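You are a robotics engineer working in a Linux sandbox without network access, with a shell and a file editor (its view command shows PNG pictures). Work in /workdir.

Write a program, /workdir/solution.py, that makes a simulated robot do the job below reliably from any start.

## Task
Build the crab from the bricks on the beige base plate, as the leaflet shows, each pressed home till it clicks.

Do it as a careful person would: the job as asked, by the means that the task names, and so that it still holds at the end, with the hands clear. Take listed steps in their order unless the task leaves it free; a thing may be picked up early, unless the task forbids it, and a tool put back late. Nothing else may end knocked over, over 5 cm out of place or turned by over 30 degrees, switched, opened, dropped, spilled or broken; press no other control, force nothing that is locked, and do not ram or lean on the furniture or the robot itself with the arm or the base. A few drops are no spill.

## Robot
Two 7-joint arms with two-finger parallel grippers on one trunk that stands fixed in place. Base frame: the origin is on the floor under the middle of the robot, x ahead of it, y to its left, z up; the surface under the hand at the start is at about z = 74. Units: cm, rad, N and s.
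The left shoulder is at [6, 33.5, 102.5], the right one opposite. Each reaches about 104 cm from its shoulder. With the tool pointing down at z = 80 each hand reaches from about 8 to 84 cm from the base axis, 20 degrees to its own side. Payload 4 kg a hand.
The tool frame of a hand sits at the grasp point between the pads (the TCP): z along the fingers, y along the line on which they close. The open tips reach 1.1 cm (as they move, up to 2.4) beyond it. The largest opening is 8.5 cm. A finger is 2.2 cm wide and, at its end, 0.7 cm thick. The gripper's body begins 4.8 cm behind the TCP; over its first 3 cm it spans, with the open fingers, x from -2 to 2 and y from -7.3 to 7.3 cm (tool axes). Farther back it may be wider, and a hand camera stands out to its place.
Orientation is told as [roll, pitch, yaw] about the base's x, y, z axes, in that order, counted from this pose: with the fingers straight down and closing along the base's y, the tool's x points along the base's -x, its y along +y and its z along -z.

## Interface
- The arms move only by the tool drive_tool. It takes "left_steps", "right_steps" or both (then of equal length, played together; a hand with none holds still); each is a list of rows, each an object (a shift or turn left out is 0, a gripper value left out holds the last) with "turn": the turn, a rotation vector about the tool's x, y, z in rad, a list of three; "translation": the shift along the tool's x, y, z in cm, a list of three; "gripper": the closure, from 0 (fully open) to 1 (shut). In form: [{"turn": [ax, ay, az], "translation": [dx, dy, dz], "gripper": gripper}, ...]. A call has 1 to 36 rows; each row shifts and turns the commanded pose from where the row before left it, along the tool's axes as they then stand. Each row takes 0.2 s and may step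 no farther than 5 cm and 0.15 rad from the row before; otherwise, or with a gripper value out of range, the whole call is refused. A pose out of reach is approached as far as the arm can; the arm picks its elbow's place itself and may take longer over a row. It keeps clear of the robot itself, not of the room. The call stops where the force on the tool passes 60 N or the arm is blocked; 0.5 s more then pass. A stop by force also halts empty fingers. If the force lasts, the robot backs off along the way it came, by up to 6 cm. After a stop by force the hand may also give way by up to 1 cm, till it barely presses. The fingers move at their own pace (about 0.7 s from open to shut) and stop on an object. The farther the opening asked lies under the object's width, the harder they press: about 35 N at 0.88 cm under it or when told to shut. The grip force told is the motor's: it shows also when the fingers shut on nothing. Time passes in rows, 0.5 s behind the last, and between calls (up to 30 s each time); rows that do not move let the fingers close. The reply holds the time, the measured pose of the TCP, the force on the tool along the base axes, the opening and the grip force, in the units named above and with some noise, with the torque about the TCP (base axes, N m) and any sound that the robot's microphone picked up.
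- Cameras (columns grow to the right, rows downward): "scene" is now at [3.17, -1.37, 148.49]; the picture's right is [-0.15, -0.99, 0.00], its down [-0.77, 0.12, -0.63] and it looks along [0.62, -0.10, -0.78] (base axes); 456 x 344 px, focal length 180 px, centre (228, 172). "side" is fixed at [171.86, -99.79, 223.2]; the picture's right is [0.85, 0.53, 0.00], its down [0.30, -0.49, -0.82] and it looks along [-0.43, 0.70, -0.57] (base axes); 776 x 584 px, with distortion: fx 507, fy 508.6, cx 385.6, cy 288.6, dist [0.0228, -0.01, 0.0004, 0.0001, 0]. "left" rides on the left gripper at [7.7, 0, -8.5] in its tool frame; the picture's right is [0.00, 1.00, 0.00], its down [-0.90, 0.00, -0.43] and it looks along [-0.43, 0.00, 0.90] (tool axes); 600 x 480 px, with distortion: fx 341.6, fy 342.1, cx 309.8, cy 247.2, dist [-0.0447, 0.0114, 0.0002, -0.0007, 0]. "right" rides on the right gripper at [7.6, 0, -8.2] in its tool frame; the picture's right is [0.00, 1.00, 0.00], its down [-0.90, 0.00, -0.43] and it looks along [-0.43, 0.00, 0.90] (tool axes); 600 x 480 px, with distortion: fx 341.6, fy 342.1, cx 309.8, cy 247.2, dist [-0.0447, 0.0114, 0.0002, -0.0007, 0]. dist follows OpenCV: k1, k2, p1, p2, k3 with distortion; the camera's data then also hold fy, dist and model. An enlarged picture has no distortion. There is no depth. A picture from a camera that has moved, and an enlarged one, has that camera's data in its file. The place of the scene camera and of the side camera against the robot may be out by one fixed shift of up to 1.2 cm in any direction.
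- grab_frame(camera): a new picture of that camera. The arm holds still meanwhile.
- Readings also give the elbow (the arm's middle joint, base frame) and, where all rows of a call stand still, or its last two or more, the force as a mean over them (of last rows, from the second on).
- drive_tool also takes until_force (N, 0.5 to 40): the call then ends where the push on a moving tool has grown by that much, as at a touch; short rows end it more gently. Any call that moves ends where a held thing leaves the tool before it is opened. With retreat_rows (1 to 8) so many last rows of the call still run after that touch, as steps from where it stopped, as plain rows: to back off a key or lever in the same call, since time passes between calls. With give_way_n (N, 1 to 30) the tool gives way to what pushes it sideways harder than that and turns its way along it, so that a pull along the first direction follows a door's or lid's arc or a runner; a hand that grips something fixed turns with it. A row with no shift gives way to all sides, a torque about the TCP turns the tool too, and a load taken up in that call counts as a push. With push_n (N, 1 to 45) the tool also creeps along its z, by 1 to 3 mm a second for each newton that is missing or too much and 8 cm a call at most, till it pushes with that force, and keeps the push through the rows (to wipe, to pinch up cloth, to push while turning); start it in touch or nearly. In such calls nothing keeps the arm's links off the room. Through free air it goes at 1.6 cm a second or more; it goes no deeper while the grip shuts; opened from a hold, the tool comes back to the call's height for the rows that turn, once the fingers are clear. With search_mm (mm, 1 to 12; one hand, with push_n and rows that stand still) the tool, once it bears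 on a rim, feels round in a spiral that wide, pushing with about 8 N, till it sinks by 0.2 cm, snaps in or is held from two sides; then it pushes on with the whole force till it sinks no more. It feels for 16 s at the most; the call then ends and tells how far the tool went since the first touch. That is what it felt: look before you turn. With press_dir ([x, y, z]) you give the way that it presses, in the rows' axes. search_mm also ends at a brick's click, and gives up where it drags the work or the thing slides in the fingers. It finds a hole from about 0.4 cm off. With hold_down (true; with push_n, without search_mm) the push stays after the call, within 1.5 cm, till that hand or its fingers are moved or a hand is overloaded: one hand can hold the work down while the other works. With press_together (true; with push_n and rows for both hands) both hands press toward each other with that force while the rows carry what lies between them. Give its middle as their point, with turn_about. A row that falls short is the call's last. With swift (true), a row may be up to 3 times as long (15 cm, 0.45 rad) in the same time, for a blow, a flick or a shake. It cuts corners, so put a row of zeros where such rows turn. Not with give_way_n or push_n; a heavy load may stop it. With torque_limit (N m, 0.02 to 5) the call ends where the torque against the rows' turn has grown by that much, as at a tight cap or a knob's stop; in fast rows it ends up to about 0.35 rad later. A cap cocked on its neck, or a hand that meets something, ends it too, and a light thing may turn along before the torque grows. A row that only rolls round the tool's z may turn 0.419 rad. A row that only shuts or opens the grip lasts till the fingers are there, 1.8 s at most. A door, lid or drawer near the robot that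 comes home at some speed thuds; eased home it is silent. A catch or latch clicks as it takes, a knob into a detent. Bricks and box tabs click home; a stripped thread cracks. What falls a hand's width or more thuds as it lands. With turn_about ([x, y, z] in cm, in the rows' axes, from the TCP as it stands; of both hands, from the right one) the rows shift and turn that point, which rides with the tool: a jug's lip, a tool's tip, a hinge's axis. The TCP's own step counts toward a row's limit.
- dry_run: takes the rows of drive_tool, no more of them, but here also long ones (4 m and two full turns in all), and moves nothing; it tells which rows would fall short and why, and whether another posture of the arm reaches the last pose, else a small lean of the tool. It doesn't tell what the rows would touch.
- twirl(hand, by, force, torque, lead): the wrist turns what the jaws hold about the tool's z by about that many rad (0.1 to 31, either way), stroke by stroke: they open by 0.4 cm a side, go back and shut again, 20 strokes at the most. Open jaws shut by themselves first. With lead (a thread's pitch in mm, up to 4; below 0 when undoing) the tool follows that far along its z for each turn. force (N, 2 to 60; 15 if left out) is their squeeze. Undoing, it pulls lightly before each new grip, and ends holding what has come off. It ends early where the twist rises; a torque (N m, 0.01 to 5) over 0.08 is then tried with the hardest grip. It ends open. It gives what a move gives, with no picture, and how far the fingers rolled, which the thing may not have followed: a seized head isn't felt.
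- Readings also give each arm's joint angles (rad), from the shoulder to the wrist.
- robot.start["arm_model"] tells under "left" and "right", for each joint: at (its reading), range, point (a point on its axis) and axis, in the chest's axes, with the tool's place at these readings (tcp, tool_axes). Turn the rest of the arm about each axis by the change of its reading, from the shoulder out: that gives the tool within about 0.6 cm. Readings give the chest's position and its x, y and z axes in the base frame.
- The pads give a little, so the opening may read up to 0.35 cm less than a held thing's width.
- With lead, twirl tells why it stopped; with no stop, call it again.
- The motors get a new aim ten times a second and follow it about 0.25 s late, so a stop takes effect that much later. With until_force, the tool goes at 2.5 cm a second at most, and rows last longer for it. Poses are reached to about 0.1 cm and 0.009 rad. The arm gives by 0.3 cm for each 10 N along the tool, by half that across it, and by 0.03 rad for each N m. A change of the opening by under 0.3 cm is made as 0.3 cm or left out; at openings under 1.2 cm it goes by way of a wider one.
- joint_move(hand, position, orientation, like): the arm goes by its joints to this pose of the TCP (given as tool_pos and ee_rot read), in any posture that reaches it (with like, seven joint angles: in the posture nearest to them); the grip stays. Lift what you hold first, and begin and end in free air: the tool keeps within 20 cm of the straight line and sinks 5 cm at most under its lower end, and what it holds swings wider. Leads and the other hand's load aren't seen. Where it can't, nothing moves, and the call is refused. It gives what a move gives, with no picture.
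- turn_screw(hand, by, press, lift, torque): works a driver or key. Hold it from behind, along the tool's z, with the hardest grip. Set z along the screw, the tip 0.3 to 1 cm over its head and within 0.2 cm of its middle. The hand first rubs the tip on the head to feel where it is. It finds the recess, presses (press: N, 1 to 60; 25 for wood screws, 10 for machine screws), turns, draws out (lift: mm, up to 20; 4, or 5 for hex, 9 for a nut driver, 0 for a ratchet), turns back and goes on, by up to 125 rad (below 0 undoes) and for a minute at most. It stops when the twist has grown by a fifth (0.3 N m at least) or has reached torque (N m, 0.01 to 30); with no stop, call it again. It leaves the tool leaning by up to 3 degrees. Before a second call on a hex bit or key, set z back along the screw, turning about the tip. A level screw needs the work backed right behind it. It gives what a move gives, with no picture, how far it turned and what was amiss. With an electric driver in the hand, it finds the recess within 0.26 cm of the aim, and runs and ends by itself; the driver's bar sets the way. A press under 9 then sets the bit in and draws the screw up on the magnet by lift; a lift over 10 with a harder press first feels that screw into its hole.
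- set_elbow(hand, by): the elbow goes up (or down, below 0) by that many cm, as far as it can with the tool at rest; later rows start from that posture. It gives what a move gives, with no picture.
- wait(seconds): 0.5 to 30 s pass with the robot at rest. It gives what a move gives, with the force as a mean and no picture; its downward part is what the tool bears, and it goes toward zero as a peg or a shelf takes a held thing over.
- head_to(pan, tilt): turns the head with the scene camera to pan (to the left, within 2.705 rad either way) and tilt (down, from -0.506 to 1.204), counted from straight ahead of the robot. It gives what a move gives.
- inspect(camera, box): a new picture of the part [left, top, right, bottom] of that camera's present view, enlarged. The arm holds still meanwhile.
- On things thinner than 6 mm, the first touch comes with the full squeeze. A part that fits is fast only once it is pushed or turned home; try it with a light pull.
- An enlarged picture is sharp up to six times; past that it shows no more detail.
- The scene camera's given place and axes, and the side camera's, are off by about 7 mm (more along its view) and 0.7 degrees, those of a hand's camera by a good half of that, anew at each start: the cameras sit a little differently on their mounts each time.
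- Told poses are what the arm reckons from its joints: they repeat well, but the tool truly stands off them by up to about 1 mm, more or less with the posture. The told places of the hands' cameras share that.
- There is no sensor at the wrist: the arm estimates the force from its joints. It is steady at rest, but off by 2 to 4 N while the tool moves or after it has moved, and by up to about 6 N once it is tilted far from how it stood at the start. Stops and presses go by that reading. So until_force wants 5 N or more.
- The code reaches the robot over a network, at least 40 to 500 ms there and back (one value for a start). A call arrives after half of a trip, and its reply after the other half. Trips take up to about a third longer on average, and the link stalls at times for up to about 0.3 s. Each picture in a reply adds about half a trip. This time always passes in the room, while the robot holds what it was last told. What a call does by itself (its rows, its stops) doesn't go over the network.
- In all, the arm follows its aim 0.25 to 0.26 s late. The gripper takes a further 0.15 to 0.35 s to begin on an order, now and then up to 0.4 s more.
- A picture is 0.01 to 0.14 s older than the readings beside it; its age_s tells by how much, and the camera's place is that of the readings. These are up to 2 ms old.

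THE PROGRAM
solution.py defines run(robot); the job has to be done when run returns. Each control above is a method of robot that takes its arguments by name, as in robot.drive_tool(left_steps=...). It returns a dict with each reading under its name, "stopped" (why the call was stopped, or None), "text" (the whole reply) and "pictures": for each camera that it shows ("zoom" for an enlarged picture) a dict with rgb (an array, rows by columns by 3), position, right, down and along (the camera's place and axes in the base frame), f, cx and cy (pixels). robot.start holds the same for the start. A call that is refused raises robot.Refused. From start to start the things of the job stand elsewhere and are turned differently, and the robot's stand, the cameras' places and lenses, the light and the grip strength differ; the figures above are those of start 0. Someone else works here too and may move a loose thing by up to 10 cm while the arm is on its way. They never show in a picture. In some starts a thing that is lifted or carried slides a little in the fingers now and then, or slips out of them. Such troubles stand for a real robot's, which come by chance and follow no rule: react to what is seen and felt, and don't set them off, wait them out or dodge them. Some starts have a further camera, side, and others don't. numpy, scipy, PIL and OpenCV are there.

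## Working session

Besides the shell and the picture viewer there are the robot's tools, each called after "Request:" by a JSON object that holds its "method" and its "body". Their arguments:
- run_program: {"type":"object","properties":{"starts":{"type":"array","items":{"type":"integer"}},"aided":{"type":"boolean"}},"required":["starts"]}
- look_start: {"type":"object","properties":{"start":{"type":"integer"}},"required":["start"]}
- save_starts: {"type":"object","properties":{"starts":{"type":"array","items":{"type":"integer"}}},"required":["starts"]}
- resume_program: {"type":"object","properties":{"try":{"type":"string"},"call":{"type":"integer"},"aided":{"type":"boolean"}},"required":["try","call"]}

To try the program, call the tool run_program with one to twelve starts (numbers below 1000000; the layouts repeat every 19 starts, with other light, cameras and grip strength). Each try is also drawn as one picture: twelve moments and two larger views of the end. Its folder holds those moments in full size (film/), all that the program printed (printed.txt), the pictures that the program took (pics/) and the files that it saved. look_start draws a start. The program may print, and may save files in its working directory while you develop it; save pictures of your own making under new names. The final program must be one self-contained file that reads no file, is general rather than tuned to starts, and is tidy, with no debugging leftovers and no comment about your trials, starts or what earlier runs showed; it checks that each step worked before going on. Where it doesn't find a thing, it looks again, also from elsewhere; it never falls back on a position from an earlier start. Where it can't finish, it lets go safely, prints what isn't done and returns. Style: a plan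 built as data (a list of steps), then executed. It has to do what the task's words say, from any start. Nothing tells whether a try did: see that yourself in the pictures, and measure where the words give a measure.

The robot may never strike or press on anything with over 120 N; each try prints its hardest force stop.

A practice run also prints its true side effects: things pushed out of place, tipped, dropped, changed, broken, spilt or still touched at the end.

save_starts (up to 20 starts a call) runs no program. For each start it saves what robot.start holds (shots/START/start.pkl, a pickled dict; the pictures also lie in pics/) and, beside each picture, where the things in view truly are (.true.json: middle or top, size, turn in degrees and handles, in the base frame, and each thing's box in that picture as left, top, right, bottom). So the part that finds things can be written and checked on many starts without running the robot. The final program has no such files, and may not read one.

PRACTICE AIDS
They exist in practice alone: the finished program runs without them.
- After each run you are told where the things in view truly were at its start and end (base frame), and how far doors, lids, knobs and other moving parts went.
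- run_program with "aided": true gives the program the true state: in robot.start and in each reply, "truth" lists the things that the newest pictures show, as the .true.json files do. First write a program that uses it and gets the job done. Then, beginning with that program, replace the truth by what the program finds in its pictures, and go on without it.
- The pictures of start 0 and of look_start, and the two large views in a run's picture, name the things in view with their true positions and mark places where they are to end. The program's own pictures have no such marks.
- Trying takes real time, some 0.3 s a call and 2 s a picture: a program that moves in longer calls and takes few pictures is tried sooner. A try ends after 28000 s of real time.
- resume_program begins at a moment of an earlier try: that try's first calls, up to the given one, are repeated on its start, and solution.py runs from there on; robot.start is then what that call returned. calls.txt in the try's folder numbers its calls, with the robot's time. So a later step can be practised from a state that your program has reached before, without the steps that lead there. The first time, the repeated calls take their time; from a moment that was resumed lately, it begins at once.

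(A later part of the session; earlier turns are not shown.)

```bash
cd /workdir && sed -n 1,480p solution.py
```

```text
"""Builds the brick crab on the beige base plate, step by step as the leaflet shows.

The hand cameras find the bricks by colour and measure them by fitting their edges. The arm
nearer to the plate builds; the other one fetches the bricks that the first cannot reach.
Lengths are in cm, angles in rad, forces in N; a pose is a 4 x 4 matrix in the base frame.
"""
import contextlib
import itertools
import re
from collections import namedtuple

import cv2
import numpy as np
from scipy.optimize import least_squares
from scipy.spatial import ConvexHull
from scipy.spatial.transform import Rotation

# ------------------------------------------------------------------ geometry

UP = np.array([0.0, 0.0, 1.0])


def pose(position=(0, 0, 0), rotation=np.eye(3)):
    T = np.eye(4)
    T[:3, :3], T[:3, 3] = rotation, position
    return T


def turn(vector):
    return Rotation.from_rotvec(vector).as_matrix()


def turn_vector(rotation):
    return Rotation.from_matrix(rotation).as_rotvec()


def flat(x, y, z, yaw):
    return pose((x, y, z), turn((0, 0, yaw)))


def yaw_of(T):
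    return np.arctan2(T[1, 0], T[0, 0])


def tilt_of(T):
    return np.arccos(np.clip(T[2, 2], -1, 1))


def wrap(angle, period=2 * np.pi):
    return (angle + period / 2) % period - period / 2


def apply(T, points):
    return np.asarray(points) @ T[:3, :3].T + T[:3, 3]


def shifted(T, vector):
    return pose(T[:3, 3] + vector, T[:3, :3])


def at_height(T, z):
    return shifted(T, (z - T[2, 3]) * UP)


def nudged(T, step):
    """T after a shift step[:3] and a turn step[3:] about its own origin, along the base axes."""
    return pose(T[:3, 3] + step[:3], turn(step[3:]) @ T[:3, :3])


def step_between(A, B):
    return np.r_[B[:3, 3] - A[:3, 3], turn_vector(B[:3, :3] @ A[:3, :3].T)]


def apart(A, B):
    return np.linalg.norm(A[:2, 3] - B[:2, 3])


# ------------------------------------------------------------------ the bricks

PITCH, BRICK_H, PLATE_H, TOE_H, PLAY = 1.6, 1.92, 0.64, 0.64, 0.02
STUD_H, STUD_R, BORE_R, TUBE_R, WALL = 0.42, 0.465, 0.29, 0.66, 0.31
OTHER, TABLE, RED, ORANGE, BEIGE, WHITE, BLACK, UNSEEN = range(8)


class Shape:
    """A convex body with hollow studs on top and tubes below, its origin in the middle of its underside."""

    def __init__(self, corners, studs, tubes=()):
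        self.corners = np.array(corners, float)
        self.size = self.corners.max(axis=0) + STUD_H * UP
        self.radius = np.linalg.norm(self.corners[:, :2], axis=1).max()
        self.studs = np.array([(x, y, self.size[2]) for x, y in studs])
        ring = np.array([(np.cos(a), np.sin(a), 0) for a in np.arange(16) * np.pi / 8])
        self.outer = np.vstack([self.corners] + [stud + STUD_R * ring[::2] for stud in self.studs])
        self.outer = self.outer[ConvexHull(self.outer).vertices]
        self.hull = hull = ConvexHull(self.corners)
        self.planes = np.unique(hull.equations.round(6), axis=0)
        # Samples along all edges: point, direction, and the normals of the two faces that meet.
        samples = []
        for i, face in enumerate(hull.simplices):
            for k, j in enumerate(hull.neighbors[i]):
                normals = hull.equations[[i, j], :3]
                if i < j and normals[0] @ normals[1] < 0.9999:
                    a, b = self.corners[np.delete(face, k)]
                    length = np.linalg.norm(b - a)
                    count = max(1, int(length / 0.15))
                    samples += [(a + (b - a) * (n + 0.5) / count, (b - a) / length, *normals) for n in range(count)]
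        self.body_samples = len(samples)
        samples += [(point - WALL * (a + b + UP), tangent, -UP, -(a + b + UP)) for point, tangent, a, b in samples[::2]
                    if point[2] < 0.01 and abs(point @ tangent) < self.size @ abs(tangent) - WALL]
        circles = [(stud, UP, STUD_R, BORE_R) for stud in self.studs]
        circles += [((x, y, 0), -UP, TUBE_R, STUD_R) for x, y in tubes]
        samples += [(centre + radius * out, np.cross(UP, out), face, side * out)
                    for centre, face, *radii in circles for radius, side in zip(radii, (1, -1)) for out in ring]
        self.points, self.tangents, self.face1, self.face2 = np.array(samples).transpose(1, 0, 2)

    def skin(self, random, count):
        """Points strewn over the body's faces, with their normals and the area that each stands for."""
        triangles = self.corners[self.hull.simplices]
        areas = np.linalg.norm(np.cross(*(triangles[:, 1:] - triangles[:, :1]).transpose(1, 0, 2)), axis=1) / 2
        faces = np.searchsorted(np.cumsum(areas), (np.arange(count) + 0.5) / count * areas.sum())
        points = (random.dirichlet((1, 1, 1), count)[..., None] * triangles[faces]).sum(axis=1)
        return points, self.hull.equations[faces, :3], np.full(count, areas.sum() / count)


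def block(nx, ny, height=BRICK_H, sloped=False):
    """A brick of nx by ny studs; a sloped one falls toward +x and keeps one row of studs."""
    hx, hy = nx * PITCH / 2 - PLAY, ny * PITCH / 2 - PLAY
    top = [(PITCH - nx * PITCH / 2, height), (hx, TOE_H)] if sloped else [(hx, height)]
    side = [(-hx, 0), (-hx, height), *top, (hx, 0)]
    studs = [((i - (nx - 1) / 2) * PITCH, (j - (ny - 1) / 2) * PITCH)
             for i in range(1 if sloped else nx) for j in range(ny)]
    tubes = [((i - nx / 2) * PITCH, (j - ny / 2) * PITCH)
             for i in range(1, nx) for j in range(1, ny) if height == BRICK_H]
    return Shape([(x, y, z) for x, z in side for y in (-hy, hy)], studs, tubes)


def cylinder():
    """A round brick, less what its rounded rims take off its contour."""
    r, angles = PITCH / 2 - 2 * PLAY, np.arange(64) * np.pi / 32
    return Shape([(r * np.cos(a), r * np.sin(a), z) for a in angles for z in (2 * PLAY, BRICK_H)], [(0, 0)])


# period: the least turn about z after which the brick looks the same; hold: where along x it is gripped.
Kind = namedtuple('Kind', 'name colour shape period hold')
PLATE = Kind('beige base plate', BEIGE, block(12, 10, PLATE_H), np.pi, 0)
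HAND_OVER = Kind('place for handing over', TABLE, block(6, 6), np.pi, 0)
WHITE_2X4 = Kind('white 2x4 brick', WHITE, block(4, 2), np.pi, 0)
WHITE_2X2 = Kind('white 2x2 brick', WHITE, block(2, 2), np.pi / 2, 0)
ORANGE_2X4 = Kind('orange 2x4 brick', ORANGE, block(4, 2), np.pi, 0)
ORANGE_SLOPE = Kind('orange 2x2 sloped brick', ORANGE, block(2, 2, sloped=True), 2 * np.pi, -0.3)
RED_2X4 = Kind('red 2x4 brick', RED, block(4, 2), np.pi, 0)
RED_2X6 = Kind('red 2x6 brick', RED, block(6, 2), np.pi, 0)
RED_LONG_SLOPE = Kind('red 2x3 sloped brick', RED, block(3, 2, sloped=True), 2 * np.pi, -0.6)
RED_WIDE_SLOPE = Kind('red 2x4 sloped brick', RED, block(2, 4, sloped=True), 2 * np.pi, -0.25)
BLACK_ROUND = Kind('black round brick', BLACK, cylinder(), np.pi / 6, 0)
KINDS = [WHITE_2X4, WHITE_2X2, ORANGE_2X4, ORANGE_SLOPE, RED_2X4, RED_2X6, RED_LONG_SLOPE, RED_WIDE_SLOPE, BLACK_ROUND]

# ------------------------------------------------------------------ the plan

# Columns count from the left and rows from the front of the leaflet's view from above. facing is
# the way a brick's x points. A brick that goes right beside a neighbour is held by its studs.
Step = namedtuple('Step', 'number kind columns rows layer facing by_studs', defaults=[False])
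RIGHT, BACK, LEFT, FRONT = 0, np.pi / 2, np.pi, -np.pi / 2
PLAN = [
    Step(2, WHITE_2X4, (4, 7), (8, 9), 0, RIGHT),
    Step(2, WHITE_2X4, (4, 7), (4, 5), 0, RIGHT),
    Step(3, RED_LONG_SLOPE, (1, 3), (8, 9), 0, LEFT),
    Step(3, RED_LONG_SLOPE, (1, 3), (4, 5), 0, LEFT),
    Step(4, RED_LONG_SLOPE, (8, 10), (8, 9), 0, RIGHT),
    Step(4, RED_LONG_SLOPE, (8, 10), (4, 5), 0, RIGHT),
    Step(5, ORANGE_2X4, (2, 3), (0, 3), 0, BACK),
    Step(5, ORANGE_2X4, (8, 9), (0, 3), 0, BACK),
    Step(6, ORANGE_SLOPE, (2, 3), (0, 1), 1, FRONT),
    Step(6, ORANGE_SLOPE, (8, 9), (0, 1), 1, FRONT),
    Step(7, RED_2X6, (5, 6), (4, 9), 1, BACK),
    Step(8, RED_2X6, (3, 4), (4, 9), 1, BACK, by_studs=True),
    Step(8, RED_2X6, (7, 8), (4, 9), 1, BACK, by_studs=True),
    Step(9, RED_2X4, (5, 6), (6, 9), 2, BACK),
    Step(10, RED_WIDE_SLOPE, (3, 4), (6, 9), 2, LEFT),
    Step(10, RED_WIDE_SLOPE, (7, 8), (6, 9), 2, RIGHT),
    Step(11, WHITE_2X2, (3, 4), (4, 5), 2, BACK),
    Step(11, WHITE_2X2, (7, 8), (4, 5), 2, BACK),
    Step(12, BLACK_ROUND, (4, 4), (4, 4), 3, BACK),
    Step(12, BLACK_ROUND, (7, 7), (4, 4), 3, BACK),
]


def seat_of(step):
    """The pose of a step's brick on the plate."""
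    return flat((np.mean(step.columns) - 5.5) * PITCH, (np.mean(step.rows) - 4.5) * PITCH,
                PLATE_H + step.layer * BRICK_H, step.facing)


def studs_apart(step, other):
    """By how many columns, and by how many rows, two bricks are apart; under 1 where they overlap."""
    return [max(a[0] - b[1], b[0] - a[1]) for a, b in ((step.columns, other.columns), (step.rows, other.rows))]


def open_side(step, built):
    """The way (plate axes) that leads off the bricks which the step's brick will touch sideways."""
    way = np.zeros(3)
    for other in (s for s in built if s.layer == step.layer):
        gaps = studs_apart(step, other)
        for axis in (0, 1):
            if gaps[axis] == 1 and gaps[1 - axis] < 1:
                way[axis] = np.sign((seat_of(step) - seat_of(other))[axis, 3])
    return way



# ------------------------------------------------------------------ seeing

# How well each pixel label (in the order OTHER ... UNSEEN) suits a thing of a given colour.
SUITS = {RED: (0.3, -1.5, 1, 0, -0.5, 0, -0.3, 0),
         ORANGE: (0.3, -1.5, 0, 1, 0.7, 0, -0.5, 0),
         BEIGE: (0.3, -1.5, 0, 0.3, 1, 0.6, 0, 0),
         WHITE: (0.5, -1, 0, -0.3, 0.3, 1, -0.3, 0),
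         BLACK: (0.5, -0.3, -0.5, -0.5, -0.5, -0.2, 1, 0)}
# The least outline, support and suitability at which a brick of a given colour counts as seen.
SEEN_AT = {RED: (0.47, 0.47, 0.3), ORANGE: (0.47, 0.47, 0.3), WHITE: (0.47, 0.43, 0.3), BLACK: (0.57, 0.5, 0.12)}
GLARE = 240           # the brightness from which on a picture shows no detail
TABLE_HEIGHT = 74.0   # about; each hand feels for it
AREA_LOW, AREA_SIZE = np.array([35.0, -75.0]), np.array([80.0, 140.0])
Thing = namedtuple('Thing', 'kind pose')


def label(smooth):
    """Sorts the pixels by colour, with the turquoise table top as the measure of light."""
    hue, sat, val = cv2.split(cv2.cvtColor(smooth, cv2.COLOR_RGB2HSV))
    hue = (hue + 60) % 360 - 60
    teal = (abs(hue - 180) < 35) & (sat > 0.15) & (val > 60)
    table_sat, table_val = (np.median(sat[teal]), np.median(val[teal])) if teal.sum() > 500 else (0.35, 170)
    labels = np.full(hue.shape, OTHER, np.uint8)
    labels[(sat < 0.25) & (val > 0.55 * table_val)] = WHITE
    labels[(abs(hue - 180) < 32) & (sat > 0.55 * table_sat)] = TABLE
    labels[(hue > 26) & (hue < 100) & (sat > np.clip(0.53 - 0.01 * hue, 0.15, 0.25))] = BEIGE
    labels[(hue > 12) & (hue < 45) & (sat > np.clip(0.03 * hue - 0.55, 0.25, 0.5))] = ORANGE
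    labels[(hue <= 12) & (sat > 0.2)] = RED
    labels[(val < 0.33 * table_val) & ((sat * val < 0.1 * table_val) | (labels == TABLE))] = BLACK
    return labels


def filled(points, shape):
    """A mask of the convex hull of these (column, row) points."""
    mask = np.zeros(shape, np.uint8)
    hull = cv2.convexHull(np.clip(points, -1e4, 1e4).astype(np.float32))
    cv2.fillConvexPoly(mask, np.rint(hull * 16).astype(np.int32), 1, shift=4)
    return mask > 0


def grown(mask, by):
    return cv2.dilate(mask.astype(np.uint8), np.ones((2 * by + 1, 2 * by + 1))) > 0


def opened(mask, size):
    return cv2.morphologyEx(mask.astype(np.uint8), cv2.MORPH_OPEN, np.ones((size, size))) > 0


def distances_to(mask):
    return np.minimum(cv2.distanceTransform((~mask).astype(np.uint8), cv2.DIST_L2, 5), 1000)


class View:
    """A picture without distortion from a hand camera."""

    def __init__(self, picture, mount, correction, hand_hulls):
        axes = np.array([picture['right'], picture['down'], picture['along']]).T
        self.told = pose(picture['position'], Rotation.from_matrix(axes).as_matrix())
        self.correct(correction)
        self.tool = self.told @ np.linalg.inv(mount)
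        self.f, self.centre = picture['f'], np.array([picture['cx'], picture['cy']])
        self.smooth = cv2.GaussianBlur(picture['rgb'].astype(np.float32), (0, 0), 0.8)
        self.labels = label(self.smooth)
        # Glare may whiten the top of a red brick, but not its studs.
        span = 0.9 * self.f / (self.eye[2] - TABLE_HEIGHT)
        self.labels[(self.labels == WHITE) & (distances_to(distances_to(self.labels == RED) > span) > span - 1)] = RED
        self.covered = np.any([self.mask(apply(self.tool, hull)) for hull in hand_hulls], axis=0)
        self.labels[self.covered] = UNSEEN

    def correct(self, correction):
        self.camera = self.told @ correction
        self.eye, self.calibrated = self.camera[:3, 3], (correction != np.eye(4)).any()

    def project(self, points, camera=None):
        camera = self.camera if camera is None else camera
        local = (np.asarray(points) - camera[:3, 3]) @ camera[:3, :3]
        depth = np.maximum(local[..., 2], 0.1)
        return local[..., :2] / depth[..., None] * self.f + self.centre, depth

    def mask(self, points):
        return filled(self.project(points)[0], self.smooth.shape[:2])

    def silhouette(self, thing):
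        return self.mask(apply(thing.pose, thing.kind.shape.outer))

    def shows(self, points):
        """Which of these points lie in the picture and clear of the hand."""
        uv, _ = self.project(points)
        inside = (uv > 3).all(axis=1) & (uv < np.array(self.covered.shape[::-1]) - 4).all(axis=1)
        inside[inside] = ~self.covered[uv[inside, 1].astype(int), uv[inside, 0].astype(int)]
        return inside


class Chart:
    """A view's labels laid out on a level plane."""

    def __init__(self, view, z, low, size, cell, labels=None):
        self.view, self.z, self.low, self.cell = view, z, np.array(low), cell
        rows, columns = np.mgrid[:int(size[1] / cell), :int(size[0] / cell)]
        uv, _ = view.project(np.dstack([low[0] + columns * cell, low[1] + rows * cell, np.full(rows.shape, z)]))
        self.labels = cv2.remap(view.labels if labels is None else labels, np.clip(uv, -9, 9999).astype(np.float32),
                                None, cv2.INTER_NEAREST, borderValue=UNSEEN)

    def cells(self, thing):
        """Where the lines of sight through a thing's corners meet the chart."""
        points, eye = apply(thing.pose, thing.kind.shape.outer), self.view.eye
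        spots = eye[:2] + (points[:, :2] - eye[:2]) * ((eye[2] - self.z) / (eye[2] - points[:, 2]))[:, None]
        return (spots - self.low) / self.cell

    def placings(self, parts, guesses):
        """Slides each guessed pose to where the parts' colours suit best; the best come first."""
        scores = {kind.colour: np.array(SUITS[kind.colour], np.float32)[self.labels] for kind, _ in parts}
        found = []
        for T in guesses:
            outlines = [self.cells(thing) for thing in placed(parts, T)]
            corner = np.floor(np.vstack(outlines).min(axis=0))
            stamp = np.zeros(np.ceil(np.vstack(outlines).max(axis=0) - corner)[::-1].astype(int) + 1, np.uint8)
            for (kind, _), outline in zip(parts, outlines):
                stamp[filled(outline - corner, stamp.shape)] = kind.colour
            if np.all(np.less_equal(stamp.shape, self.labels.shape)):
                total = sum(cv2.matchTemplate(score, (stamp == colour).astype(np.float32), cv2.TM_CCORR)
                            for colour, score in scores.items())
                _, value, _, at = cv2.minMaxLoc(total)
                found.append((value, shifted(T, np.r_[(at - corner) * self.cell, 0])))
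        return [T for _, T in sorted(found, key=lambda item: -item[0])]


def alone(kind):
    return [Thing(kind, np.eye(4))]


def placed(parts, T):
    return [Thing(kind, T @ place) for kind, place in parts]


def hidden(eye, points, thing):
    """Which points the thing's body hides from the eye."""
    inverse, planes = np.linalg.inv(thing.pose), thing.kind.shape.planes
    start = apply(inverse, eye)
    height = planes[:, :3] @ start + planes[:, 3] + 0.02
    rate = (apply(inverse, points) - start) @ planes[:, :3].T
    crossing = -height / np.where(rate == 0, 1e-9, rate)
    enter = np.where(rate < 0, crossing, 0).max(axis=1)
    leave = np.where(rate >= 0, crossing, 1).min(axis=1)
    return enter < np.minimum(leave, 1)


class Edges:
    """The edges that a view should show of parts at the pose T, and the picture's gradients across them."""

    def __init__(self, view, parts, T, blockers, reach):
        things, samples = placed(parts, T), []
        for kind, W in things:
            shape = kind.shape
            sight = apply(np.linalg.inv(W), view.eye) - shape.points
            front1, front2 = (sight * shape.face1).sum(axis=1) > 0, (sight * shape.face2).sum(axis=1) > 0
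            sharp = (shape.face1 * shape.face2).sum(axis=1) < 0.95
            keep = np.flatnonzero((front1 != front2) | (front1 & front2 & sharp))
            # Of a black body only the contour is sure to show.
            body = (keep < shape.body_samples) & ((front1 != front2)[keep] | (kind.colour != BLACK))
            samples.append((apply(W, shape.points[keep]), shape.tangents[keep] @ W[:3, :3].T, body))
        points, tangents, body = (np.concatenate(column) for column in zip(*samples))
        keep = view.shows(points)
        for thing in [*things, *blockers]:
            keep[keep] = ~hidden(view.eye, points[keep], thing)
        self.points, self.body, self.count = points[keep], body[keep], keep.sum()
        if self.count < 20:
            return
        self.uv, depth = view.project(self.points)
        along = view.project(self.points + 0.01 * tangents[keep])[0] - self.uv
        normals = along[:, ::-1] * (1, -1) / np.maximum(np.linalg.norm(along, axis=1), 1e-9)[:, None]
        self.scale = view.f / depth
        slant = (normals * (self.uv - view.centre)).sum(axis=1) / view.f
        push = (np.c_[normals, -slant] * self.scale[:, None]) @ view.camera[:3, :3].T
        self.jacobian = np.c_[push, np.cross(self.points - T[:3, 3], push)]
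        self.half = int(2 * (reach * self.scale.max() + 3))
        offsets = np.arange(-self.half - 1, self.half + 2) / 2
        grid = (self.uv[:, None] + offsets[:, None] * normals[:, None]).astype(np.float32)
        profile = cv2.remap(view.smooth, grid, None, cv2.INTER_CUBIC, borderMode=cv2.BORDER_REPLICATE)
        self.gradient = np.linalg.norm(profile[:, 2:] - profile[:, :-2], axis=2)
        # What grain alone would give; nothing is asked of a stud in glare.
        self.grain = 0.4 * (self.body | (profile[:, self.half + 1].min(axis=1) < GLARE))

    def best_of(self, steps):
        """The pose step that lays the most samples on strong edges; outline and studs count alike."""
        strength = (self.gradient / (self.gradient + 12)).astype(np.float32)
        strength = cv2.GaussianBlur(strength, (0, 1), max(0.1 * np.median(self.scale), 1))
        rows = np.r_[np.flatnonzero(self.body)[::1 + self.body.sum() // 400],
                     np.flatnonzero(~self.body)[::1 + 2 * (self.count // 1500)]]
        weights = np.where(self.body[rows], 1 / max(self.body[rows].sum(), 50), 1 / max((~self.body[rows]).sum(), 50))
        merits = []
        for chunk in np.array_split(steps, 1 + len(steps) // 1000):
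            columns = np.rint(2 * chunk @ self.jacobian[rows].T).astype(int) + self.half
            merits.append(strength[rows, np.clip(columns, 0, 2 * self.half)] @ weights)
        return steps[np.concatenate(merits).argmax()]

    def match(self, width):
        """For each sample: how many pixels off the nearest strong edge lies, and a weight from 0 to 1."""
        g = self.gradient
        offsets = np.arange(-self.half + 1, self.half) / 2
        peak = (g[:, 1:-1] >= g[:, :-2]) & (g[:, 1:-1] > g[:, 2:])
        spread = np.maximum(width * self.scale, 0.8)[:, None]
        merit = peak * g[:, 1:-1] / (g[:, 1:-1] + 8) * np.exp(-0.5 * (offsets / spread) ** 2)
        rows, best = np.arange(self.count), merit.argmax(axis=1)
        a, b, c = g[rows, best], g[rows, best + 1], g[rows, best + 2]
        return offsets[best] + 0.25 * np.clip((c - a) / np.maximum(2 * b - a - c, 1e-6), -1, 1), merit[rows, best]


# The mean weight of the body's edges, that of all edges, and the sum of all weights above what grain gives.
Fit = namedtuple('Fit', 'pose outline support evidence')
SLIDE_AND_SPIN = np.eye(6)[[0, 1, 5]]


def fit(views, parts, T, leeway, reach=0.0, twist=0.0, blockers=(), ways=SLIDE_AND_SPIN):
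    """Lays the parts' edges on those of the views, starting from T.

    It first tries shifts up to reach along the first two ways and turns up to twist about the third.
    leeway tells how far T may be off along and about its own axes.
    """
    start, axes = T, np.kron(np.eye(2), T[:3, :3])
    stiffness = axes @ np.diag(np.maximum(leeway, 1e-4) ** -2.0) @ axes.T
    if reach:
        sweep = twist * max(kind.shape.radius for kind, _ in parts)
        edges = Edges(views[0], parts, T, blockers, 1.5 * reach + sweep)
        if edges.count >= 20:
            shifts = np.linspace(-reach, reach, 2 * int(reach / 0.06) + 1)
            turns = np.linspace(-twist, twist, 2 * int(sweep / 0.08) + 1) if sweep > 0.08 else [0]
            T = nudged(T, edges.best_of(np.stack(np.meshgrid(shifts, shifts, turns), axis=-1).reshape(-1, 3) @ ways))
    for width in (0.1, 0.07, 0.05, 0.04, 0.04, 0.04):
        sets = [Edges(view, parts, T, blockers, 2.5 * width) for view in views]
        sets = [(edges.jacobian, edges.body, edges.grain, *edges.match(width)) for edges in sets if edges.count >= 20]
        if not sets:
            return Fit(T, 0.0, 0.0, 0.0)
        jacobian, body, grain, offset, weight = (np.concatenate(column) for column in zip(*sets))
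        weighted = jacobian.T * weight / 4
        pull = weighted @ offset - stiffness @ step_between(start, T)
        T = nudged(T, np.linalg.solve(weighted @ jacobian + stiffness, pull))
    return Fit(T, weight[body].sum() / max(body.sum(), 20), weight.mean(), (weight - grain).sum())


def level(sideways, height, tilt, yaw):
    """The leeway of a thing that stands level."""
    return sideways, sideways, height, tilt, tilt, yaw


def suitability(view, things):
    """How well the colours within the things' silhouettes suit them (1 at best), and the share unseen."""
    expected = np.zeros(view.labels.shape, np.uint8)
    for thing in things:
        expected[view.silhouette(thing)] = thing.kind.colour
    seen = (expected > 0) & (view.labels != UNSEEN)
    score = sum(np.array(SUITS[colour])[view.labels[seen & (expected == colour)]].sum() for colour in SUITS)
    corners = np.vstack([apply(thing.pose, thing.kind.shape.outer) for thing in things])
    return score / max(seen.sum(), 1), 1 - view.shows(corners).mean()


def is_miscoloured(view, brick):
    """Whether another colour suits the brick's place far better than its own."""
    suits = {colour: suitability(view, [Thing(brick.kind._replace(colour=colour), brick.pose)])[0]
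             for colour in SEEN_AT}
    return max(suits.values()) > suits[brick.kind.colour] + 0.5


def find_work(view, parts, z, near=None, blockers=(), twist=0.6, anywhere=False):
    """The pose of the plate with what is built on it, sought about the pose near; None if it is not in view."""
    labels = view.labels.copy()
    for thing in blockers:
        labels[grown(view.silhouette(thing), 3)] = UNSEEN
    if near is None:
```

View /workdir/runs/051_start330/film.png

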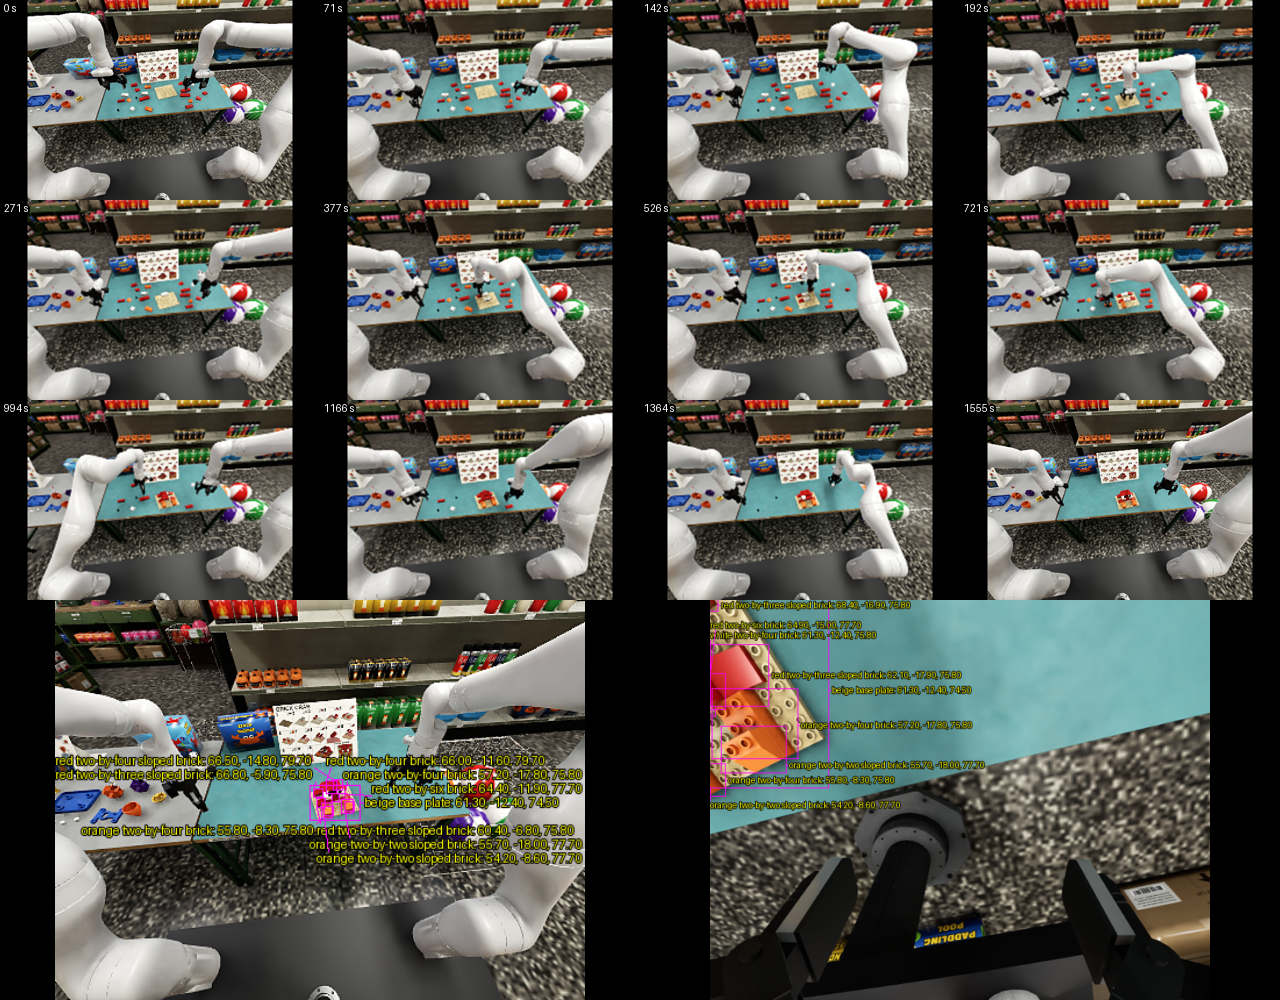

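```bash
cd /workdir && sed -n 480,960p solution.py
```

```text
    if near is None:
        near, twist, anywhere = flat(0, 0, z, -np.pi / 2), np.pi / 2, True
    middle = (view.tool if anywhere else near)[:2, 3]
    area = (AREA_LOW, AREA_SIZE, 0.3) if anywhere else (middle - 27, (54, 54), 0.25)
    chart, yaws = Chart(view, z + PLATE_H, *area, labels), yaw_of(near) + np.arange(-twist, twist + 0.01, 0.04)
    guesses = chart.placings(parts, [flat(*middle, z, yaw) for yaw in yaws])
    if not guesses:
        return None
    guess = chart.placings(parts, [guesses[0] @ flat(0, 0, 0, yaw) for yaw in np.linspace(-0.04, 0.04, 5)])[0]
    if suitability(view, placed(parts, guess))[0] < 0.3:
        return None
    # A camera that sits nearer or farther than told shows the plate at another size.
    results, sight = [], view.eye - guess[:3, 3]
    for lift in (0,) if view.calibrated else (0, -0.5, 0.5, -1, 1, -1.5, 1.5):
        result = Fit(shifted(guess, lift * sight / sight[2]), 0, 0, 0)
        for reach in (0.6, 0.2):
            result = fit([view], parts, result.pose, level(1, 0.3, 0.01, 0.05), reach, reach / 20, blockers)
        results.append(result)
        if result.support > 0.65:
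            break
    T, outline, _, evidence = max(results, key=lambda result: result.evidence)
    return T if outline > 0.45 and evidence > 30 and suitability(view, placed(parts, T))[0] > 0.4 else None


def find_bricks(view, z, known=()):
    """The upright bricks that lie on the table in full view, leaving out the known things."""
    labels = view.labels.copy()
    for thing in known:
        labels[grown(view.silhouette(thing), 2) & (labels != UNSEEN)] = OTHER
    labels[(labels == BEIGE) & grown(opened(labels == ORANGE, 3), 8)] = ORANGE      # paled by glare
    cell, found = 0.125, []
    whole = Chart(view, z + 1, AREA_LOW, AREA_SIZE, cell, labels)
    for colour in (RED, ORANGE, WHITE, BLACK):
        count, index, stats, _ = cv2.connectedComponentsWithStats(opened(whole.labels == colour, 3).astype(np.uint8))
        for i in range(1, count):
            x, y, w, h, area = stats[i]
            if (0.6 if colour == BLACK else 3) < area * cell ** 2 < 200:
                x0, y0 = max(x - 30, 0), max(y - 30, 0)
                blob = index[y0:y + h + 30, x0:x + w + 30] == i
                low, size = AREA_LOW + cell * np.array([x0, y0]), cell * np.array(blob.shape[::-1])
                chart = Chart(view, z + 1, low, size, cell, labels)
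                for brick in explain_blob(chart, blob, colour, z):
                    if all(apart(brick.pose, other.pose) > 1.4 for other in found):
                        found.append(brick)
    return found


def explain_blob(chart, blob, colour, z):
    """Takes bricks off a patch of colour, the best supported first, till none is left."""
    view, bricks = chart.view, []
    around = grown(blob, 4)
    if (chart.labels[around & ~blob] == TABLE).mean() < 0.2:
        return bricks
    chart.labels[~grown(blob, 8) & (chart.labels == colour)] = TABLE
    while blob.sum() * chart.cell ** 2 > (0.6 if colour == BLACK else 6 if bricks else 3):
        middle = chart.low + np.argwhere(blob).mean(axis=0)[::-1] * chart.cell
        trials = []
        for kind in (k for k in KINDS if k.colour == colour):
            spins = kind is not BLACK_ROUND
            yaws = np.linspace(0, kind.period, max(1, int(kind.period * kind.shape.radius / 0.45)), endpoint=False)
            tried = []
            for T in chart.placings(alone(kind), [flat(*middle, z, yaw) for yaw in yaws]):
                if len(tried) < 4 and all(abs(wrap(yaw_of(T) - yaw, kind.period)) > 0.9 for yaw in tried):
                    tried.append(yaw_of(T))
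                    result = fit([view], alone(kind), T, level(1, 0.1, 0.005, 0.3 * spins), 0.4, 0.15 * spins, bricks)
                    trials.append((result, Thing(kind, result.pose)))
        if not trials:
            break
        result, brick = max(trials, key=lambda trial: trial[0].evidence)
        suits, unseen = suitability(view, [brick])
        support = result.support + 0.1 * washed_out(view, brick)
        if unseen > 0.05 or np.less((result.outline, support, suits), SEEN_AT[colour]).any():
            break
        bricks.append(brick)
        taken = filled(chart.cells(brick), blob.shape)
        chart.labels[taken] = UNSEEN
        rest = opened(blob & ~grown(taken, 2), 5)
        if rest.sum() >= blob.sum():
            break
        blob = rest
    return bricks


def washed_out(view, brick):
    """Whether glare hides the studs of a brick that has bare table all round."""
    inside = view.silhouette(brick)
    around, glare = grown(inside, 7) & ~grown(inside, 4), view.smooth.min(axis=2) > GLARE
    return glare[inside].sum() > 0.5 * inside.sum() and (view.labels[around] == TABLE).mean() > 0.9


def heights(things, low, cell, count, z):
    """A square map of the height at which something laid on the things would rest."""
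    ys, xs = np.mgrid[:count, :count] * cell
    ground = np.full(xs.shape, z, np.float32)
    for kind, T in things:
        local = apply(np.linalg.inv(T), np.dstack([xs + low[0], ys + low[1], np.full(xs.shape, T[2, 3])]))
        roofs = kind.shape.planes[kind.shape.planes[:, 2] > 0.1]
        top = (-(local[..., :2] @ roofs[:, :2].T + roofs[:, 3]) / roofs[:, 2]).min(axis=2)
        top += STUD_H * (top > kind.shape.size[2] - STUD_H - 0.01)
        under = (abs(local[..., :2]) < kind.shape.size[:2] - 0.2).all(axis=2)
        ground = np.where(under, np.maximum(ground, T[2, 3] + top), ground)
    return ground


def unexplained(view, colour, known):
    """A score for each pixel: above 0 where it has the colour, though no known or large thing accounts for it."""
    score, unknown = np.array(SUITS[colour], np.float32)[view.labels], view.labels != TABLE
    for thing in known:
        inside = grown(view.silhouette(thing), 1)
        suits = np.array(SUITS[thing.kind.colour], np.float32)[view.labels]
        score[inside & (suits >= score)] = -0.5 if thing.kind is PLATE else 0 if thing.kind.colour == colour else -0.3
        unknown &= ~inside
    radius = 3.2 * view.f / (view.eye[2] - TABLE_HEIGHT)
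    large = distances_to(distances_to(~unknown) > radius) < radius + 3
    return np.where(large & (score > -0.3), np.float32(-0.3), score)


class StraySearch:
    """Trial poses of a brick, each let down on the known things, climb toward the best match with some views."""

    CELL, COUNT = 0.15, 240

    def __init__(self, views, kind, near, known, z):
        self.views, self.shape, self.near, self.random = views, kind.shape, near[:2], np.random.default_rng(0)
        self.low = self.near - self.CELL * self.COUNT / 2
        self.ground = heights(known, self.low, self.CELL, self.COUNT, z)
        body = self.shape.body_samples
        self.rim = np.r_[:body:max(1, body // 90), body:len(self.shape.points):8]
        self.skin, self.normals, self.areas = self.shape.skin(self.random, 90)
        self.pictures = [self.layers(view, kind, known) for view in views]

    @staticmethod
    def layers(view, kind, known):
        """For each pixel: how well its colour suits the brick, and the strength and heading of its edge."""
        gx, gy = (cv2.Sobel(view.smooth, cv2.CV_32F, *order) / 8 for order in ((1, 0), (0, 1)))
        tensor = np.dstack([(gx * gx).sum(axis=2), (gx * gy).sum(axis=2), (gy * gy).sum(axis=2)])
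        tensor /= (tensor[..., 0] + tensor[..., 2] + 60)[..., None]
        layers = np.dstack([unexplained(view, kind.colour, known), tensor * ~view.covered[..., None]])
        return np.pad(cv2.GaussianBlur(layers, (0, 0), 1.2), ((1, 1), (1, 1), (0, 0)))

    def judge(self, xy, rotations):
        """The middles of the trial bricks once let down, and their merits."""
        def turned(vectors):
            return vectors.astype(np.float32) @ rotations.transpose(0, 2, 1).astype(np.float32)

        def read(view, picture, points):
            uv = np.clip(np.rint(view.project(points)[0]).astype(int) + 1, 0, np.array(picture.shape[1::-1]) - 1)
            return picture[uv[..., 1], uv[..., 0]]

        shape, rim, middle = self.shape, self.rim, self.shape.size * UP / 2
        edge, faces = turned(shape.points[rim] - middle), turned(self.normals)
        cells = np.clip(np.rint((edge[..., :2] + (xy - self.low)[:, None]) / self.CELL).astype(int), 0, self.COUNT - 1)
        centres = np.c_[xy, (self.ground[cells[..., 1], cells[..., 0]] - edge[..., 2]).max(axis=1)]
        edge, surface = edge + centres[:, None], turned(self.skin - middle) + centres[:, None]
        merit = 0
        for view, picture in zip(self.views, self.pictures):
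            sight = (view.eye - centres) / np.linalg.norm(view.eye - centres, axis=1)[:, None]
            facing = np.maximum(faces @ sight[..., None], 0)[..., 0]
            merit += (facing * read(view, picture, surface)[..., 0]) @ self.areas
            local = (sight[:, None] @ rotations)[:, 0]
            front1, front2 = local @ shape.face1[rim].T > 0, local @ shape.face2[rim].T > 0
            shown = front1 | (front2 & (rim < shape.body_samples))
            along = view.project(edge + 0.01 * turned(shape.tangents[rim]))[0] - view.project(edge)[0]
            tx, ty = np.moveaxis(along / (np.linalg.norm(along, axis=2)[..., None] + 1e-9), 2, 0)
            _, gxx, gxy, gyy = np.moveaxis(read(view, picture, edge), 2, 0)
            across = ty * ty * gxx - 2 * tx * ty * gxy + tx * tx * gyy
            merit += (shown * (across - 0.15)).mean(axis=1) * self.areas.sum() * 0.6
        return centres, merit

    def judge_all(self, xy, turns):
        results = [self.judge(xy[i:i + 1500], turns[i:i + 1500].as_matrix()) for i in range(0, len(xy), 1500)]
        return (np.concatenate(column) for column in zip(*results))

    def best_poses(self, trials=24000, brood=6000):
        """Poses about the brick's middle, the best first."""
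        random = self.random
        on_faces = [Rotation.align_vectors([-UP], [plane[:3]])[0] for plane in self.shape.planes]
        lying = Rotation.concatenate(on_faces + [Rotation.identity()] * 3)
        leans = Rotation.from_rotvec(random.normal(0, 0.4, (trials, 3)) * (random.random((trials, 1)) < 0.4))
        headings = Rotation.from_rotvec(random.uniform(-np.pi, np.pi, (trials, 1)) * UP)
        turns = leans * headings * lying[random.integers(len(lying), size=trials)]
        centres, merit = self.judge_all(self.near + random.normal(0, 4, (trials, 2)), turns)
        for spread, keep in zip(np.geomspace(0.7, 0.08, 14), np.geomspace(600, 60, 14).astype(int)):
            parents = np.repeat(np.argsort(-merit)[:keep], brood // keep)
            jolts = random.normal(0, spread, (len(parents), 5)) * (random.random((len(parents), 5)) < 0.6)
            jolts[::brood // keep] = 0
            turns = Rotation.from_rotvec(jolts[:, 2:] / (self.shape.radius + 0.5)) * turns[parents]
            centres, merit = self.judge_all(centres[parents, :2] + jolts[:, :2], turns)
            winners = merit.reshape(keep, -1).argmax(axis=1) + np.arange(keep) * (brood // keep)
            centres, merit, turns = centres[winners], merit[winners], turns[winners]
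        return [pose(centres[i], turns[i].as_matrix()) for i in np.argsort(-merit)]


def find_stray(views, kind, near, known, z):
    """A brick that rests in any attitude near a place; None if nothing there looks like it."""
    starts = []
    for T in StraySearch(views, kind, near, known, z).best_poses():
        if len(starts) < 6 and all(np.linalg.norm(step_between(T, other)) > 0.5 for other in starts):
            starts.append(T)
    flips = [pose(rotation=turn(vector)) @ pose(-kind.shape.size * UP / 2) for vector in (0 * UP, *np.pi * np.eye(3))]
    leeway = (0.5, 0.5, 0.5, 0.15, 0.15, 0.15 * (kind is not BLACK_ROUND))
    result = max((fit(views, alone(kind), T @ flip, leeway, blockers=known) for T in starts for flip in flips),
                 key=lambda result: result.evidence)
    return Thing(kind, result.pose) if is_real(views, kind, result, known) else None


def is_real(views, kind, result, known):
    """A stray brick shows its colour where none is expected or, amid bricks of that colour, very clear edges."""
    covers = [view.silhouette(Thing(kind, result.pose)) & ~view.covered for view in views]
    scores = np.concatenate([unexplained(view, kind.colour, known)[cover] for view, cover in zip(views, covers)])
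    odd = scores.sum() / max(len(scores), 1)
    return result.outline > 0.48 and (odd > 0.25 or odd > -0.05 and result.support > 0.55)


# ------------------------------------------------------------------ the arms

FINGERS_DOWN = pose(rotation=np.diag([-1.0, 1.0, -1.0]))
MAX_WIDTH = 8.5
WRIST_LENGTH, ARM_LENGTH = 31.0, 72.6
REST_PLACE = np.array([50.0, 36.0])                         # of a hand that waits: ahead, and to its own side
USUAL_JOINTS = [-0.3, 0.55, -0.9, 1.45, 0.45, 1.35, 2.5]    # the elbow out, the wrist near its stop


def tip_length(width):
    """How far the fingertips reach beyond the TCP at this opening."""
    return np.sqrt(5.715 ** 2 - (width / 2 - 0.55) ** 2) - 3.34


def hand_hulls(width, margin=0.0):
    """Convex pieces (tool axes) that enclose the pads, the links and the palm."""
    tip, half = tip_length(width), width / 2
    pad = [(half - margin, tip + margin / 2), (half + 0.75 + margin, tip + margin / 2),
           (half + 1.5 + margin, tip - 1.2), (half + 2.0 + margin, tip - 3.9), (half - margin, tip - 3.9)]
    links = [(half + 0.3 - margin, tip - 3.7), (half + 2.3 + margin, tip - 3.7), (half + 4.2 + margin, tip - 4.0),
             (half / 2 + 5.3 + margin, -8), (1.2 - margin, -8), (min(half, 1.6) - margin, -5.2)]
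    hulls = [[(x, side * y, z) for x in (-depth - margin / 2, depth + margin / 2) for y, z in outline]
             for side in (1, -1) for outline, depth in ((pad, 1.1), (links, 1.45))]
    return hulls + [[(x, y, z) for x in (-2, 2) for y in (-4, 4) for z in (-4.8, -8)]]


def upright(x, y, z, yaw):
    """The pose of a tool that points straight down; at yaw 0 its camera is on the robot's side."""
    return flat(x, y, z, yaw) @ FINGERS_DOWN


class Hand:
    def __init__(self, robot, name):
        self.robot, self.name, self.side = robot, name, 1 if name == 'left' else -1
        self.readings = robot.start
        self.shoulder = np.add(robot.start['chest position'], robot.start['arm_model'][name]['point'][1])
        self.aim = self.tool
        self.correction, self.table = np.eye(4), TABLE_HEIGHT
        picture = robot.grab_frame(camera=name)['pictures'][name]
        axes = np.array([picture['right'], picture['down'], picture['along']]).T
        self.mount = np.linalg.inv(self.tool) @ pose(picture['position'], Rotation.from_matrix(axes).as_matrix())
        self.box = [0, 0, *picture['rgb'].shape[1::-1]]
        self.calibrated = self.parked = False
        self.sounds = []    # the clicks of bricks going home and the pops of bricks coming loose
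        self.idle_force = self.force
        if self.readings[name + '_joint angles'][6] < 0:
            self.settle()

    @property
    def tool(self):
        rotation = Rotation.from_euler('xyz', self.readings[self.name + '_ee_rot']).as_matrix()
        return pose(self.readings[self.name + '_tool_pos'], rotation) @ FINGERS_DOWN

    @property
    def width(self):
        return self.readings[self.name + '_width']

    @property
    def force(self):
        return np.array(self.readings[self.name + '_wrist_force'])

    @property
    def fell_short(self):
        return 'out of reach' in self.readings['text']

    def outward(self, position):
        way = np.r_[position[:2] - self.shoulder[:2], 0]
        return way / np.linalg.norm(way)

    def bearing(self, position):
        way = self.outward(position)
        return np.arctan2(way[1], way[0])

    def winding(self, T):
        """How far the wrist is turned away from its stop at the tool pose T."""
        return (self.side * (yaw_of(T @ FINGERS_DOWN) - self.bearing(T[:3, 3])) + 0.35) % (2 * np.pi) - 0.35

    def slack(self, T):
        """By how much the arm could stretch farther at the tool pose T."""
        return ARM_LENGTH - np.linalg.norm(T[:3, 3] - WRIST_LENGTH * T[:3, 2] - self.shoulder)

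    def reaches(self, T):
        """Whether the tool pose T is clear of the other hand, and within the arm's length and its wrist's ranges."""
        if np.linalg.norm(T[:2, 3] - REST_PLACE * (1, -self.side)) < 24:
            return False
        out = self.outward(T[:3, 3])
        leans_out, leans_across = T[:3, 2] @ out, self.side * T[:3, 2] @ np.cross(out, UP)
        return self.slack(T) > 0 and 0.1 < self.winding(T) < 5.6 and -0.35 < leans_out < 0.7 and leans_across > -0.62

    def stands_at(self, T):
        return np.linalg.norm(step_between(self.tool, T) * (1, 1, 1, 10, 10, 10)) < 2

    def facing_out(self, x, y, z, lean=0.0, winding=0.4):
        """An easy tool pose with the camera toward the shoulder and the fingers leant outward."""
        T = upright(x, y, z, self.bearing(np.array([x, y])) + self.side * winding)
        return nudged(T, np.r_[0, 0, 0, lean * np.cross(self.outward(T[:3, 3]), UP)])

    def call(self, control, **arguments):
        """Works a control of the robot, and listens meanwhile."""
        reply = control(**arguments)
        self.sounds += re.findall('click|pop', str(reply.get('heard', '')))
        return reply

    def has_clicked(self, since):
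        """Whether the latest sound, beyond so many that were heard before, is a click."""
        return self.sounds[since:][-1:] == ['click']

    def drive(self, rows, **options):
        """Runs rows; True unless the call was stopped."""
        self.parked = False
        for first in range(0, len(rows), 36):
            steps = {self.name + '_steps': rows[first:first + 36]}
            self.readings = self.call(self.robot.drive_tool, **steps, **options)
            if self.readings['stopped'] or self.fell_short:
                self.aim = self.tool
                return not self.readings['stopped']
        return True

    def settle(self):
        """Rises and takes the arm's usual posture, from which the wrist has its whole turn before it."""
        self.move(at_height(self.aim, max(self.aim[2, 3], self.table + 20)))
        with contextlib.suppress(self.robot.Refused):
            self.readings = self.call(self.robot.joint_move, hand=self.name, position=[50, 24 * self.side, 102],
                                      orientation=[0, 0, 0], like=USUAL_JOINTS)
        self.aim = self.tool

    def line(self, A, B, pace):
        """Tool poses from A to B; the wrist turns the way that does not pass its stop."""
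        yaws = [self.bearing(T[:3, 3]) + self.side * self.winding(T) for T in (A, B)]
        leans = [turn_vector(T[:3, :3] @ upright(0, 0, 0, yaw)[:3, :3].T) for T, yaw in zip((A, B), yaws)]
        count = int(max(np.linalg.norm(B[:3, 3] - A[:3, 3]) / pace,
                        (abs(yaws[1] - yaws[0]) + np.linalg.norm(leans[1] - leans[0])) / 0.14)) + 1
        return [nudged(upright(*state[:4]), np.r_[0, 0, 0, state[4:]]) for state in
                np.linspace(np.r_[A[:3, 3], yaws[0], leans[0]], np.r_[B[:3, 3], yaws[1], leans[1]], count + 1)[1:]]

    def move(self, *stages, width=None, pace=4.0, rest=0, **options):
        """Goes through the stages: tool poses, or openings to wait for. width is taken on the way."""
        rows = []
        for stage in stages:
            if np.isscalar(stage):
                rows.append({'gripper': closure(stage)})
                continue
            for T in self.line(self.aim, stage, pace):
                step = np.linalg.inv(self.aim) @ T
                rows.append({'translation': step[:3, 3].tolist(), 'turn': turn_vector(step[:3, :3]).tolist()})
                self.aim = T
        if width is not None:
            rows[0]['gripper'] = closure(width)
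        return self.drive(rows + [{}] * rest, **options)

    def aim_for(self, goal):
        """The aim that brings the tool to a goal nearby, allowing for how far it now stands off its aim."""
        step = step_between(self.tool, goal)
        return nudged(self.aim, np.r_[step[:3], step[3:] * (np.linalg.norm(step[3:]) > 0.006)])

    def feel(self, goal, beyond, force=5.0):
        """Comes straight down on the goal and at most this far beyond it; True if it met something."""
        aim, self.idle_force = self.aim_for(goal), self.force
        over, end = at_height(aim, self.aim[2, 3] - 0.1), shifted(aim, -beyond * UP)
        return not self.move(over, end, pace=0.35, until_force=force)

    def loaded(self, aim, depth, sag=0.39):
        """The aim lowered against a support, and drawn back by as much as the arm then sags and leans outward."""
        out = self.outward(aim[:3, 3])
        return nudged(aim, -depth * np.r_[UP + sag * out, 0.012 * np.cross(out, UP)])

    def push(self, limit, travel=1.0):
        """Pushes down till the force or the travel is reached, or a little past a click; then eases off."""
        stand, heard = self.tool, len(self.sounds)
        for _ in range(9):
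            force, drift = self.force - self.idle_force, step_between(stand, self.tool)
            if self.has_clicked(heard):
                limit = min(limit, force[2] + 9)
            if force[2] > limit - 3 or -drift[2] > travel:
                break
            steer = np.r_[0.01 * force[:2] - 0.4 * drift[:2], 0, -0.5 * drift[3:5], 0]
            deeper = self.loaded(nudged(self.aim, steer), min((limit - force[2]) / 14, 0.7))
            if not self.move(deeper, pace=0.4, rest=2):
                break
        self.move(at_height(stand, self.tool[2, 3] - 0.1), pace=1.5)

    def look(self):
        picture = self.call(self.robot.inspect, camera=self.name, box=self.box)['pictures']['zoom']
        return View(picture, self.mount, self.correction, hand_hulls(self.width, 0.12 if self.calibrated else 0.6))


def closure(width):
    return float(np.clip(1 - width / MAX_WIDTH, 0, 1))


# ------------------------------------------------------------------ what is where

MAP_CELL = 0.5


def gap(points, thing):
    """The least distance from the points to the box about a thing; below 0 inside it."""
    half = thing.kind.shape.size * (1, 1, 0.5)
    outside = abs(apply(np.linalg.inv(thing.pose), points) - half[2] * UP) - half
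    return (np.linalg.norm(np.maximum(outside, 0), axis=1) + np.minimum(outside.max(axis=1), 0)).min()


def footprint(thing, margin=0.0):
    """Points all over the ground that a thing covers."""
    xs, ys = (np.linspace(-h, h, int(2 * h) + 2) for h in thing.kind.shape.size[:2] + margin)
    return apply(thing.pose, [(x, y, 0) for x in xs for y in ys])


def map_cells(points):
    return (np.asarray(points)[..., :2] - AREA_LOW) / MAP_CELL


def map_spots(mask):
    return AREA_LOW + MAP_CELL * np.argwhere(mask)[:, ::-1]


def look_up(grid, points):
    cells = np.clip(np.rint(map_cells(points)).astype(int), 0, np.array(grid.shape[::-1]) - 1)
    return grid[cells[..., 1], cells[..., 0]]


def room_about(mask):
    return np.minimum(distances_to(mask) * MAP_CELL, 20)


def is_gone(view, brick):
    """Whether a view shows most of a brick's place, and bare table there."""
    suits, unseen = suitability(view, [brick])
    return suits < -0.2 and unseen < 0.6


class Scene:
    """What the cameras have shown so far: the work, the loose bricks and the bare table."""

    def __init__(self, work=None):
        self.work, self.built, self.bricks = work, [], []
        self.work_lost = False      # it may be anywhere, and turned by any angle
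        self.searched = []          # places where a stray was not
        # Maps: table seen bare, places under known things, all within the table's edges, and all that is no obstacle.
        self.bare, self.known, self.top, self.table = np.zeros((4, *(AREA_SIZE[::-1] / MAP_CELL).astype(int)), bool)
        self.to_low = self.to_tall = room_about(self.table)

    def parts(self):
        return alone(PLATE) + [Thing(step.kind, seat_of(step)) for step in self.built]

    def work_things(self):
        return [] if self.work is None else placed(self.parts(), self.work)

    def things(self):
        return self.work_things() + self.bricks

    def bricks_of(self, kind):
        return [brick for brick in self.bricks if brick.kind is kind]

    def forget(self, place, but=()):
        self.bricks = [brick for brick in self.bricks if apart(brick.pose, place) > 1 or any(brick is b for b in but)]

    def update(self, view, z, held=()):
        """Takes in a view; returns the things that it showed."""
        seen, twist = [], np.pi if self.work_lost and self.built else 0.6 + self.work_lost
        work = find_work(view, self.parts(), z, self.work, held, twist)
        if work is None and self.work_lost:
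            work = find_work(view, self.parts(), z, self.work, held, twist, anywhere=True)
        if work is not None and view.shows(apply(work, PLATE.shape.studs)).mean() > (0.7 if self.work_lost else 0.4):
            self.work, self.work_lost = work, False
            seen.append(Thing(PLATE, work))
        self.chart_table(view, z, self.work_things() if seen else [])
```

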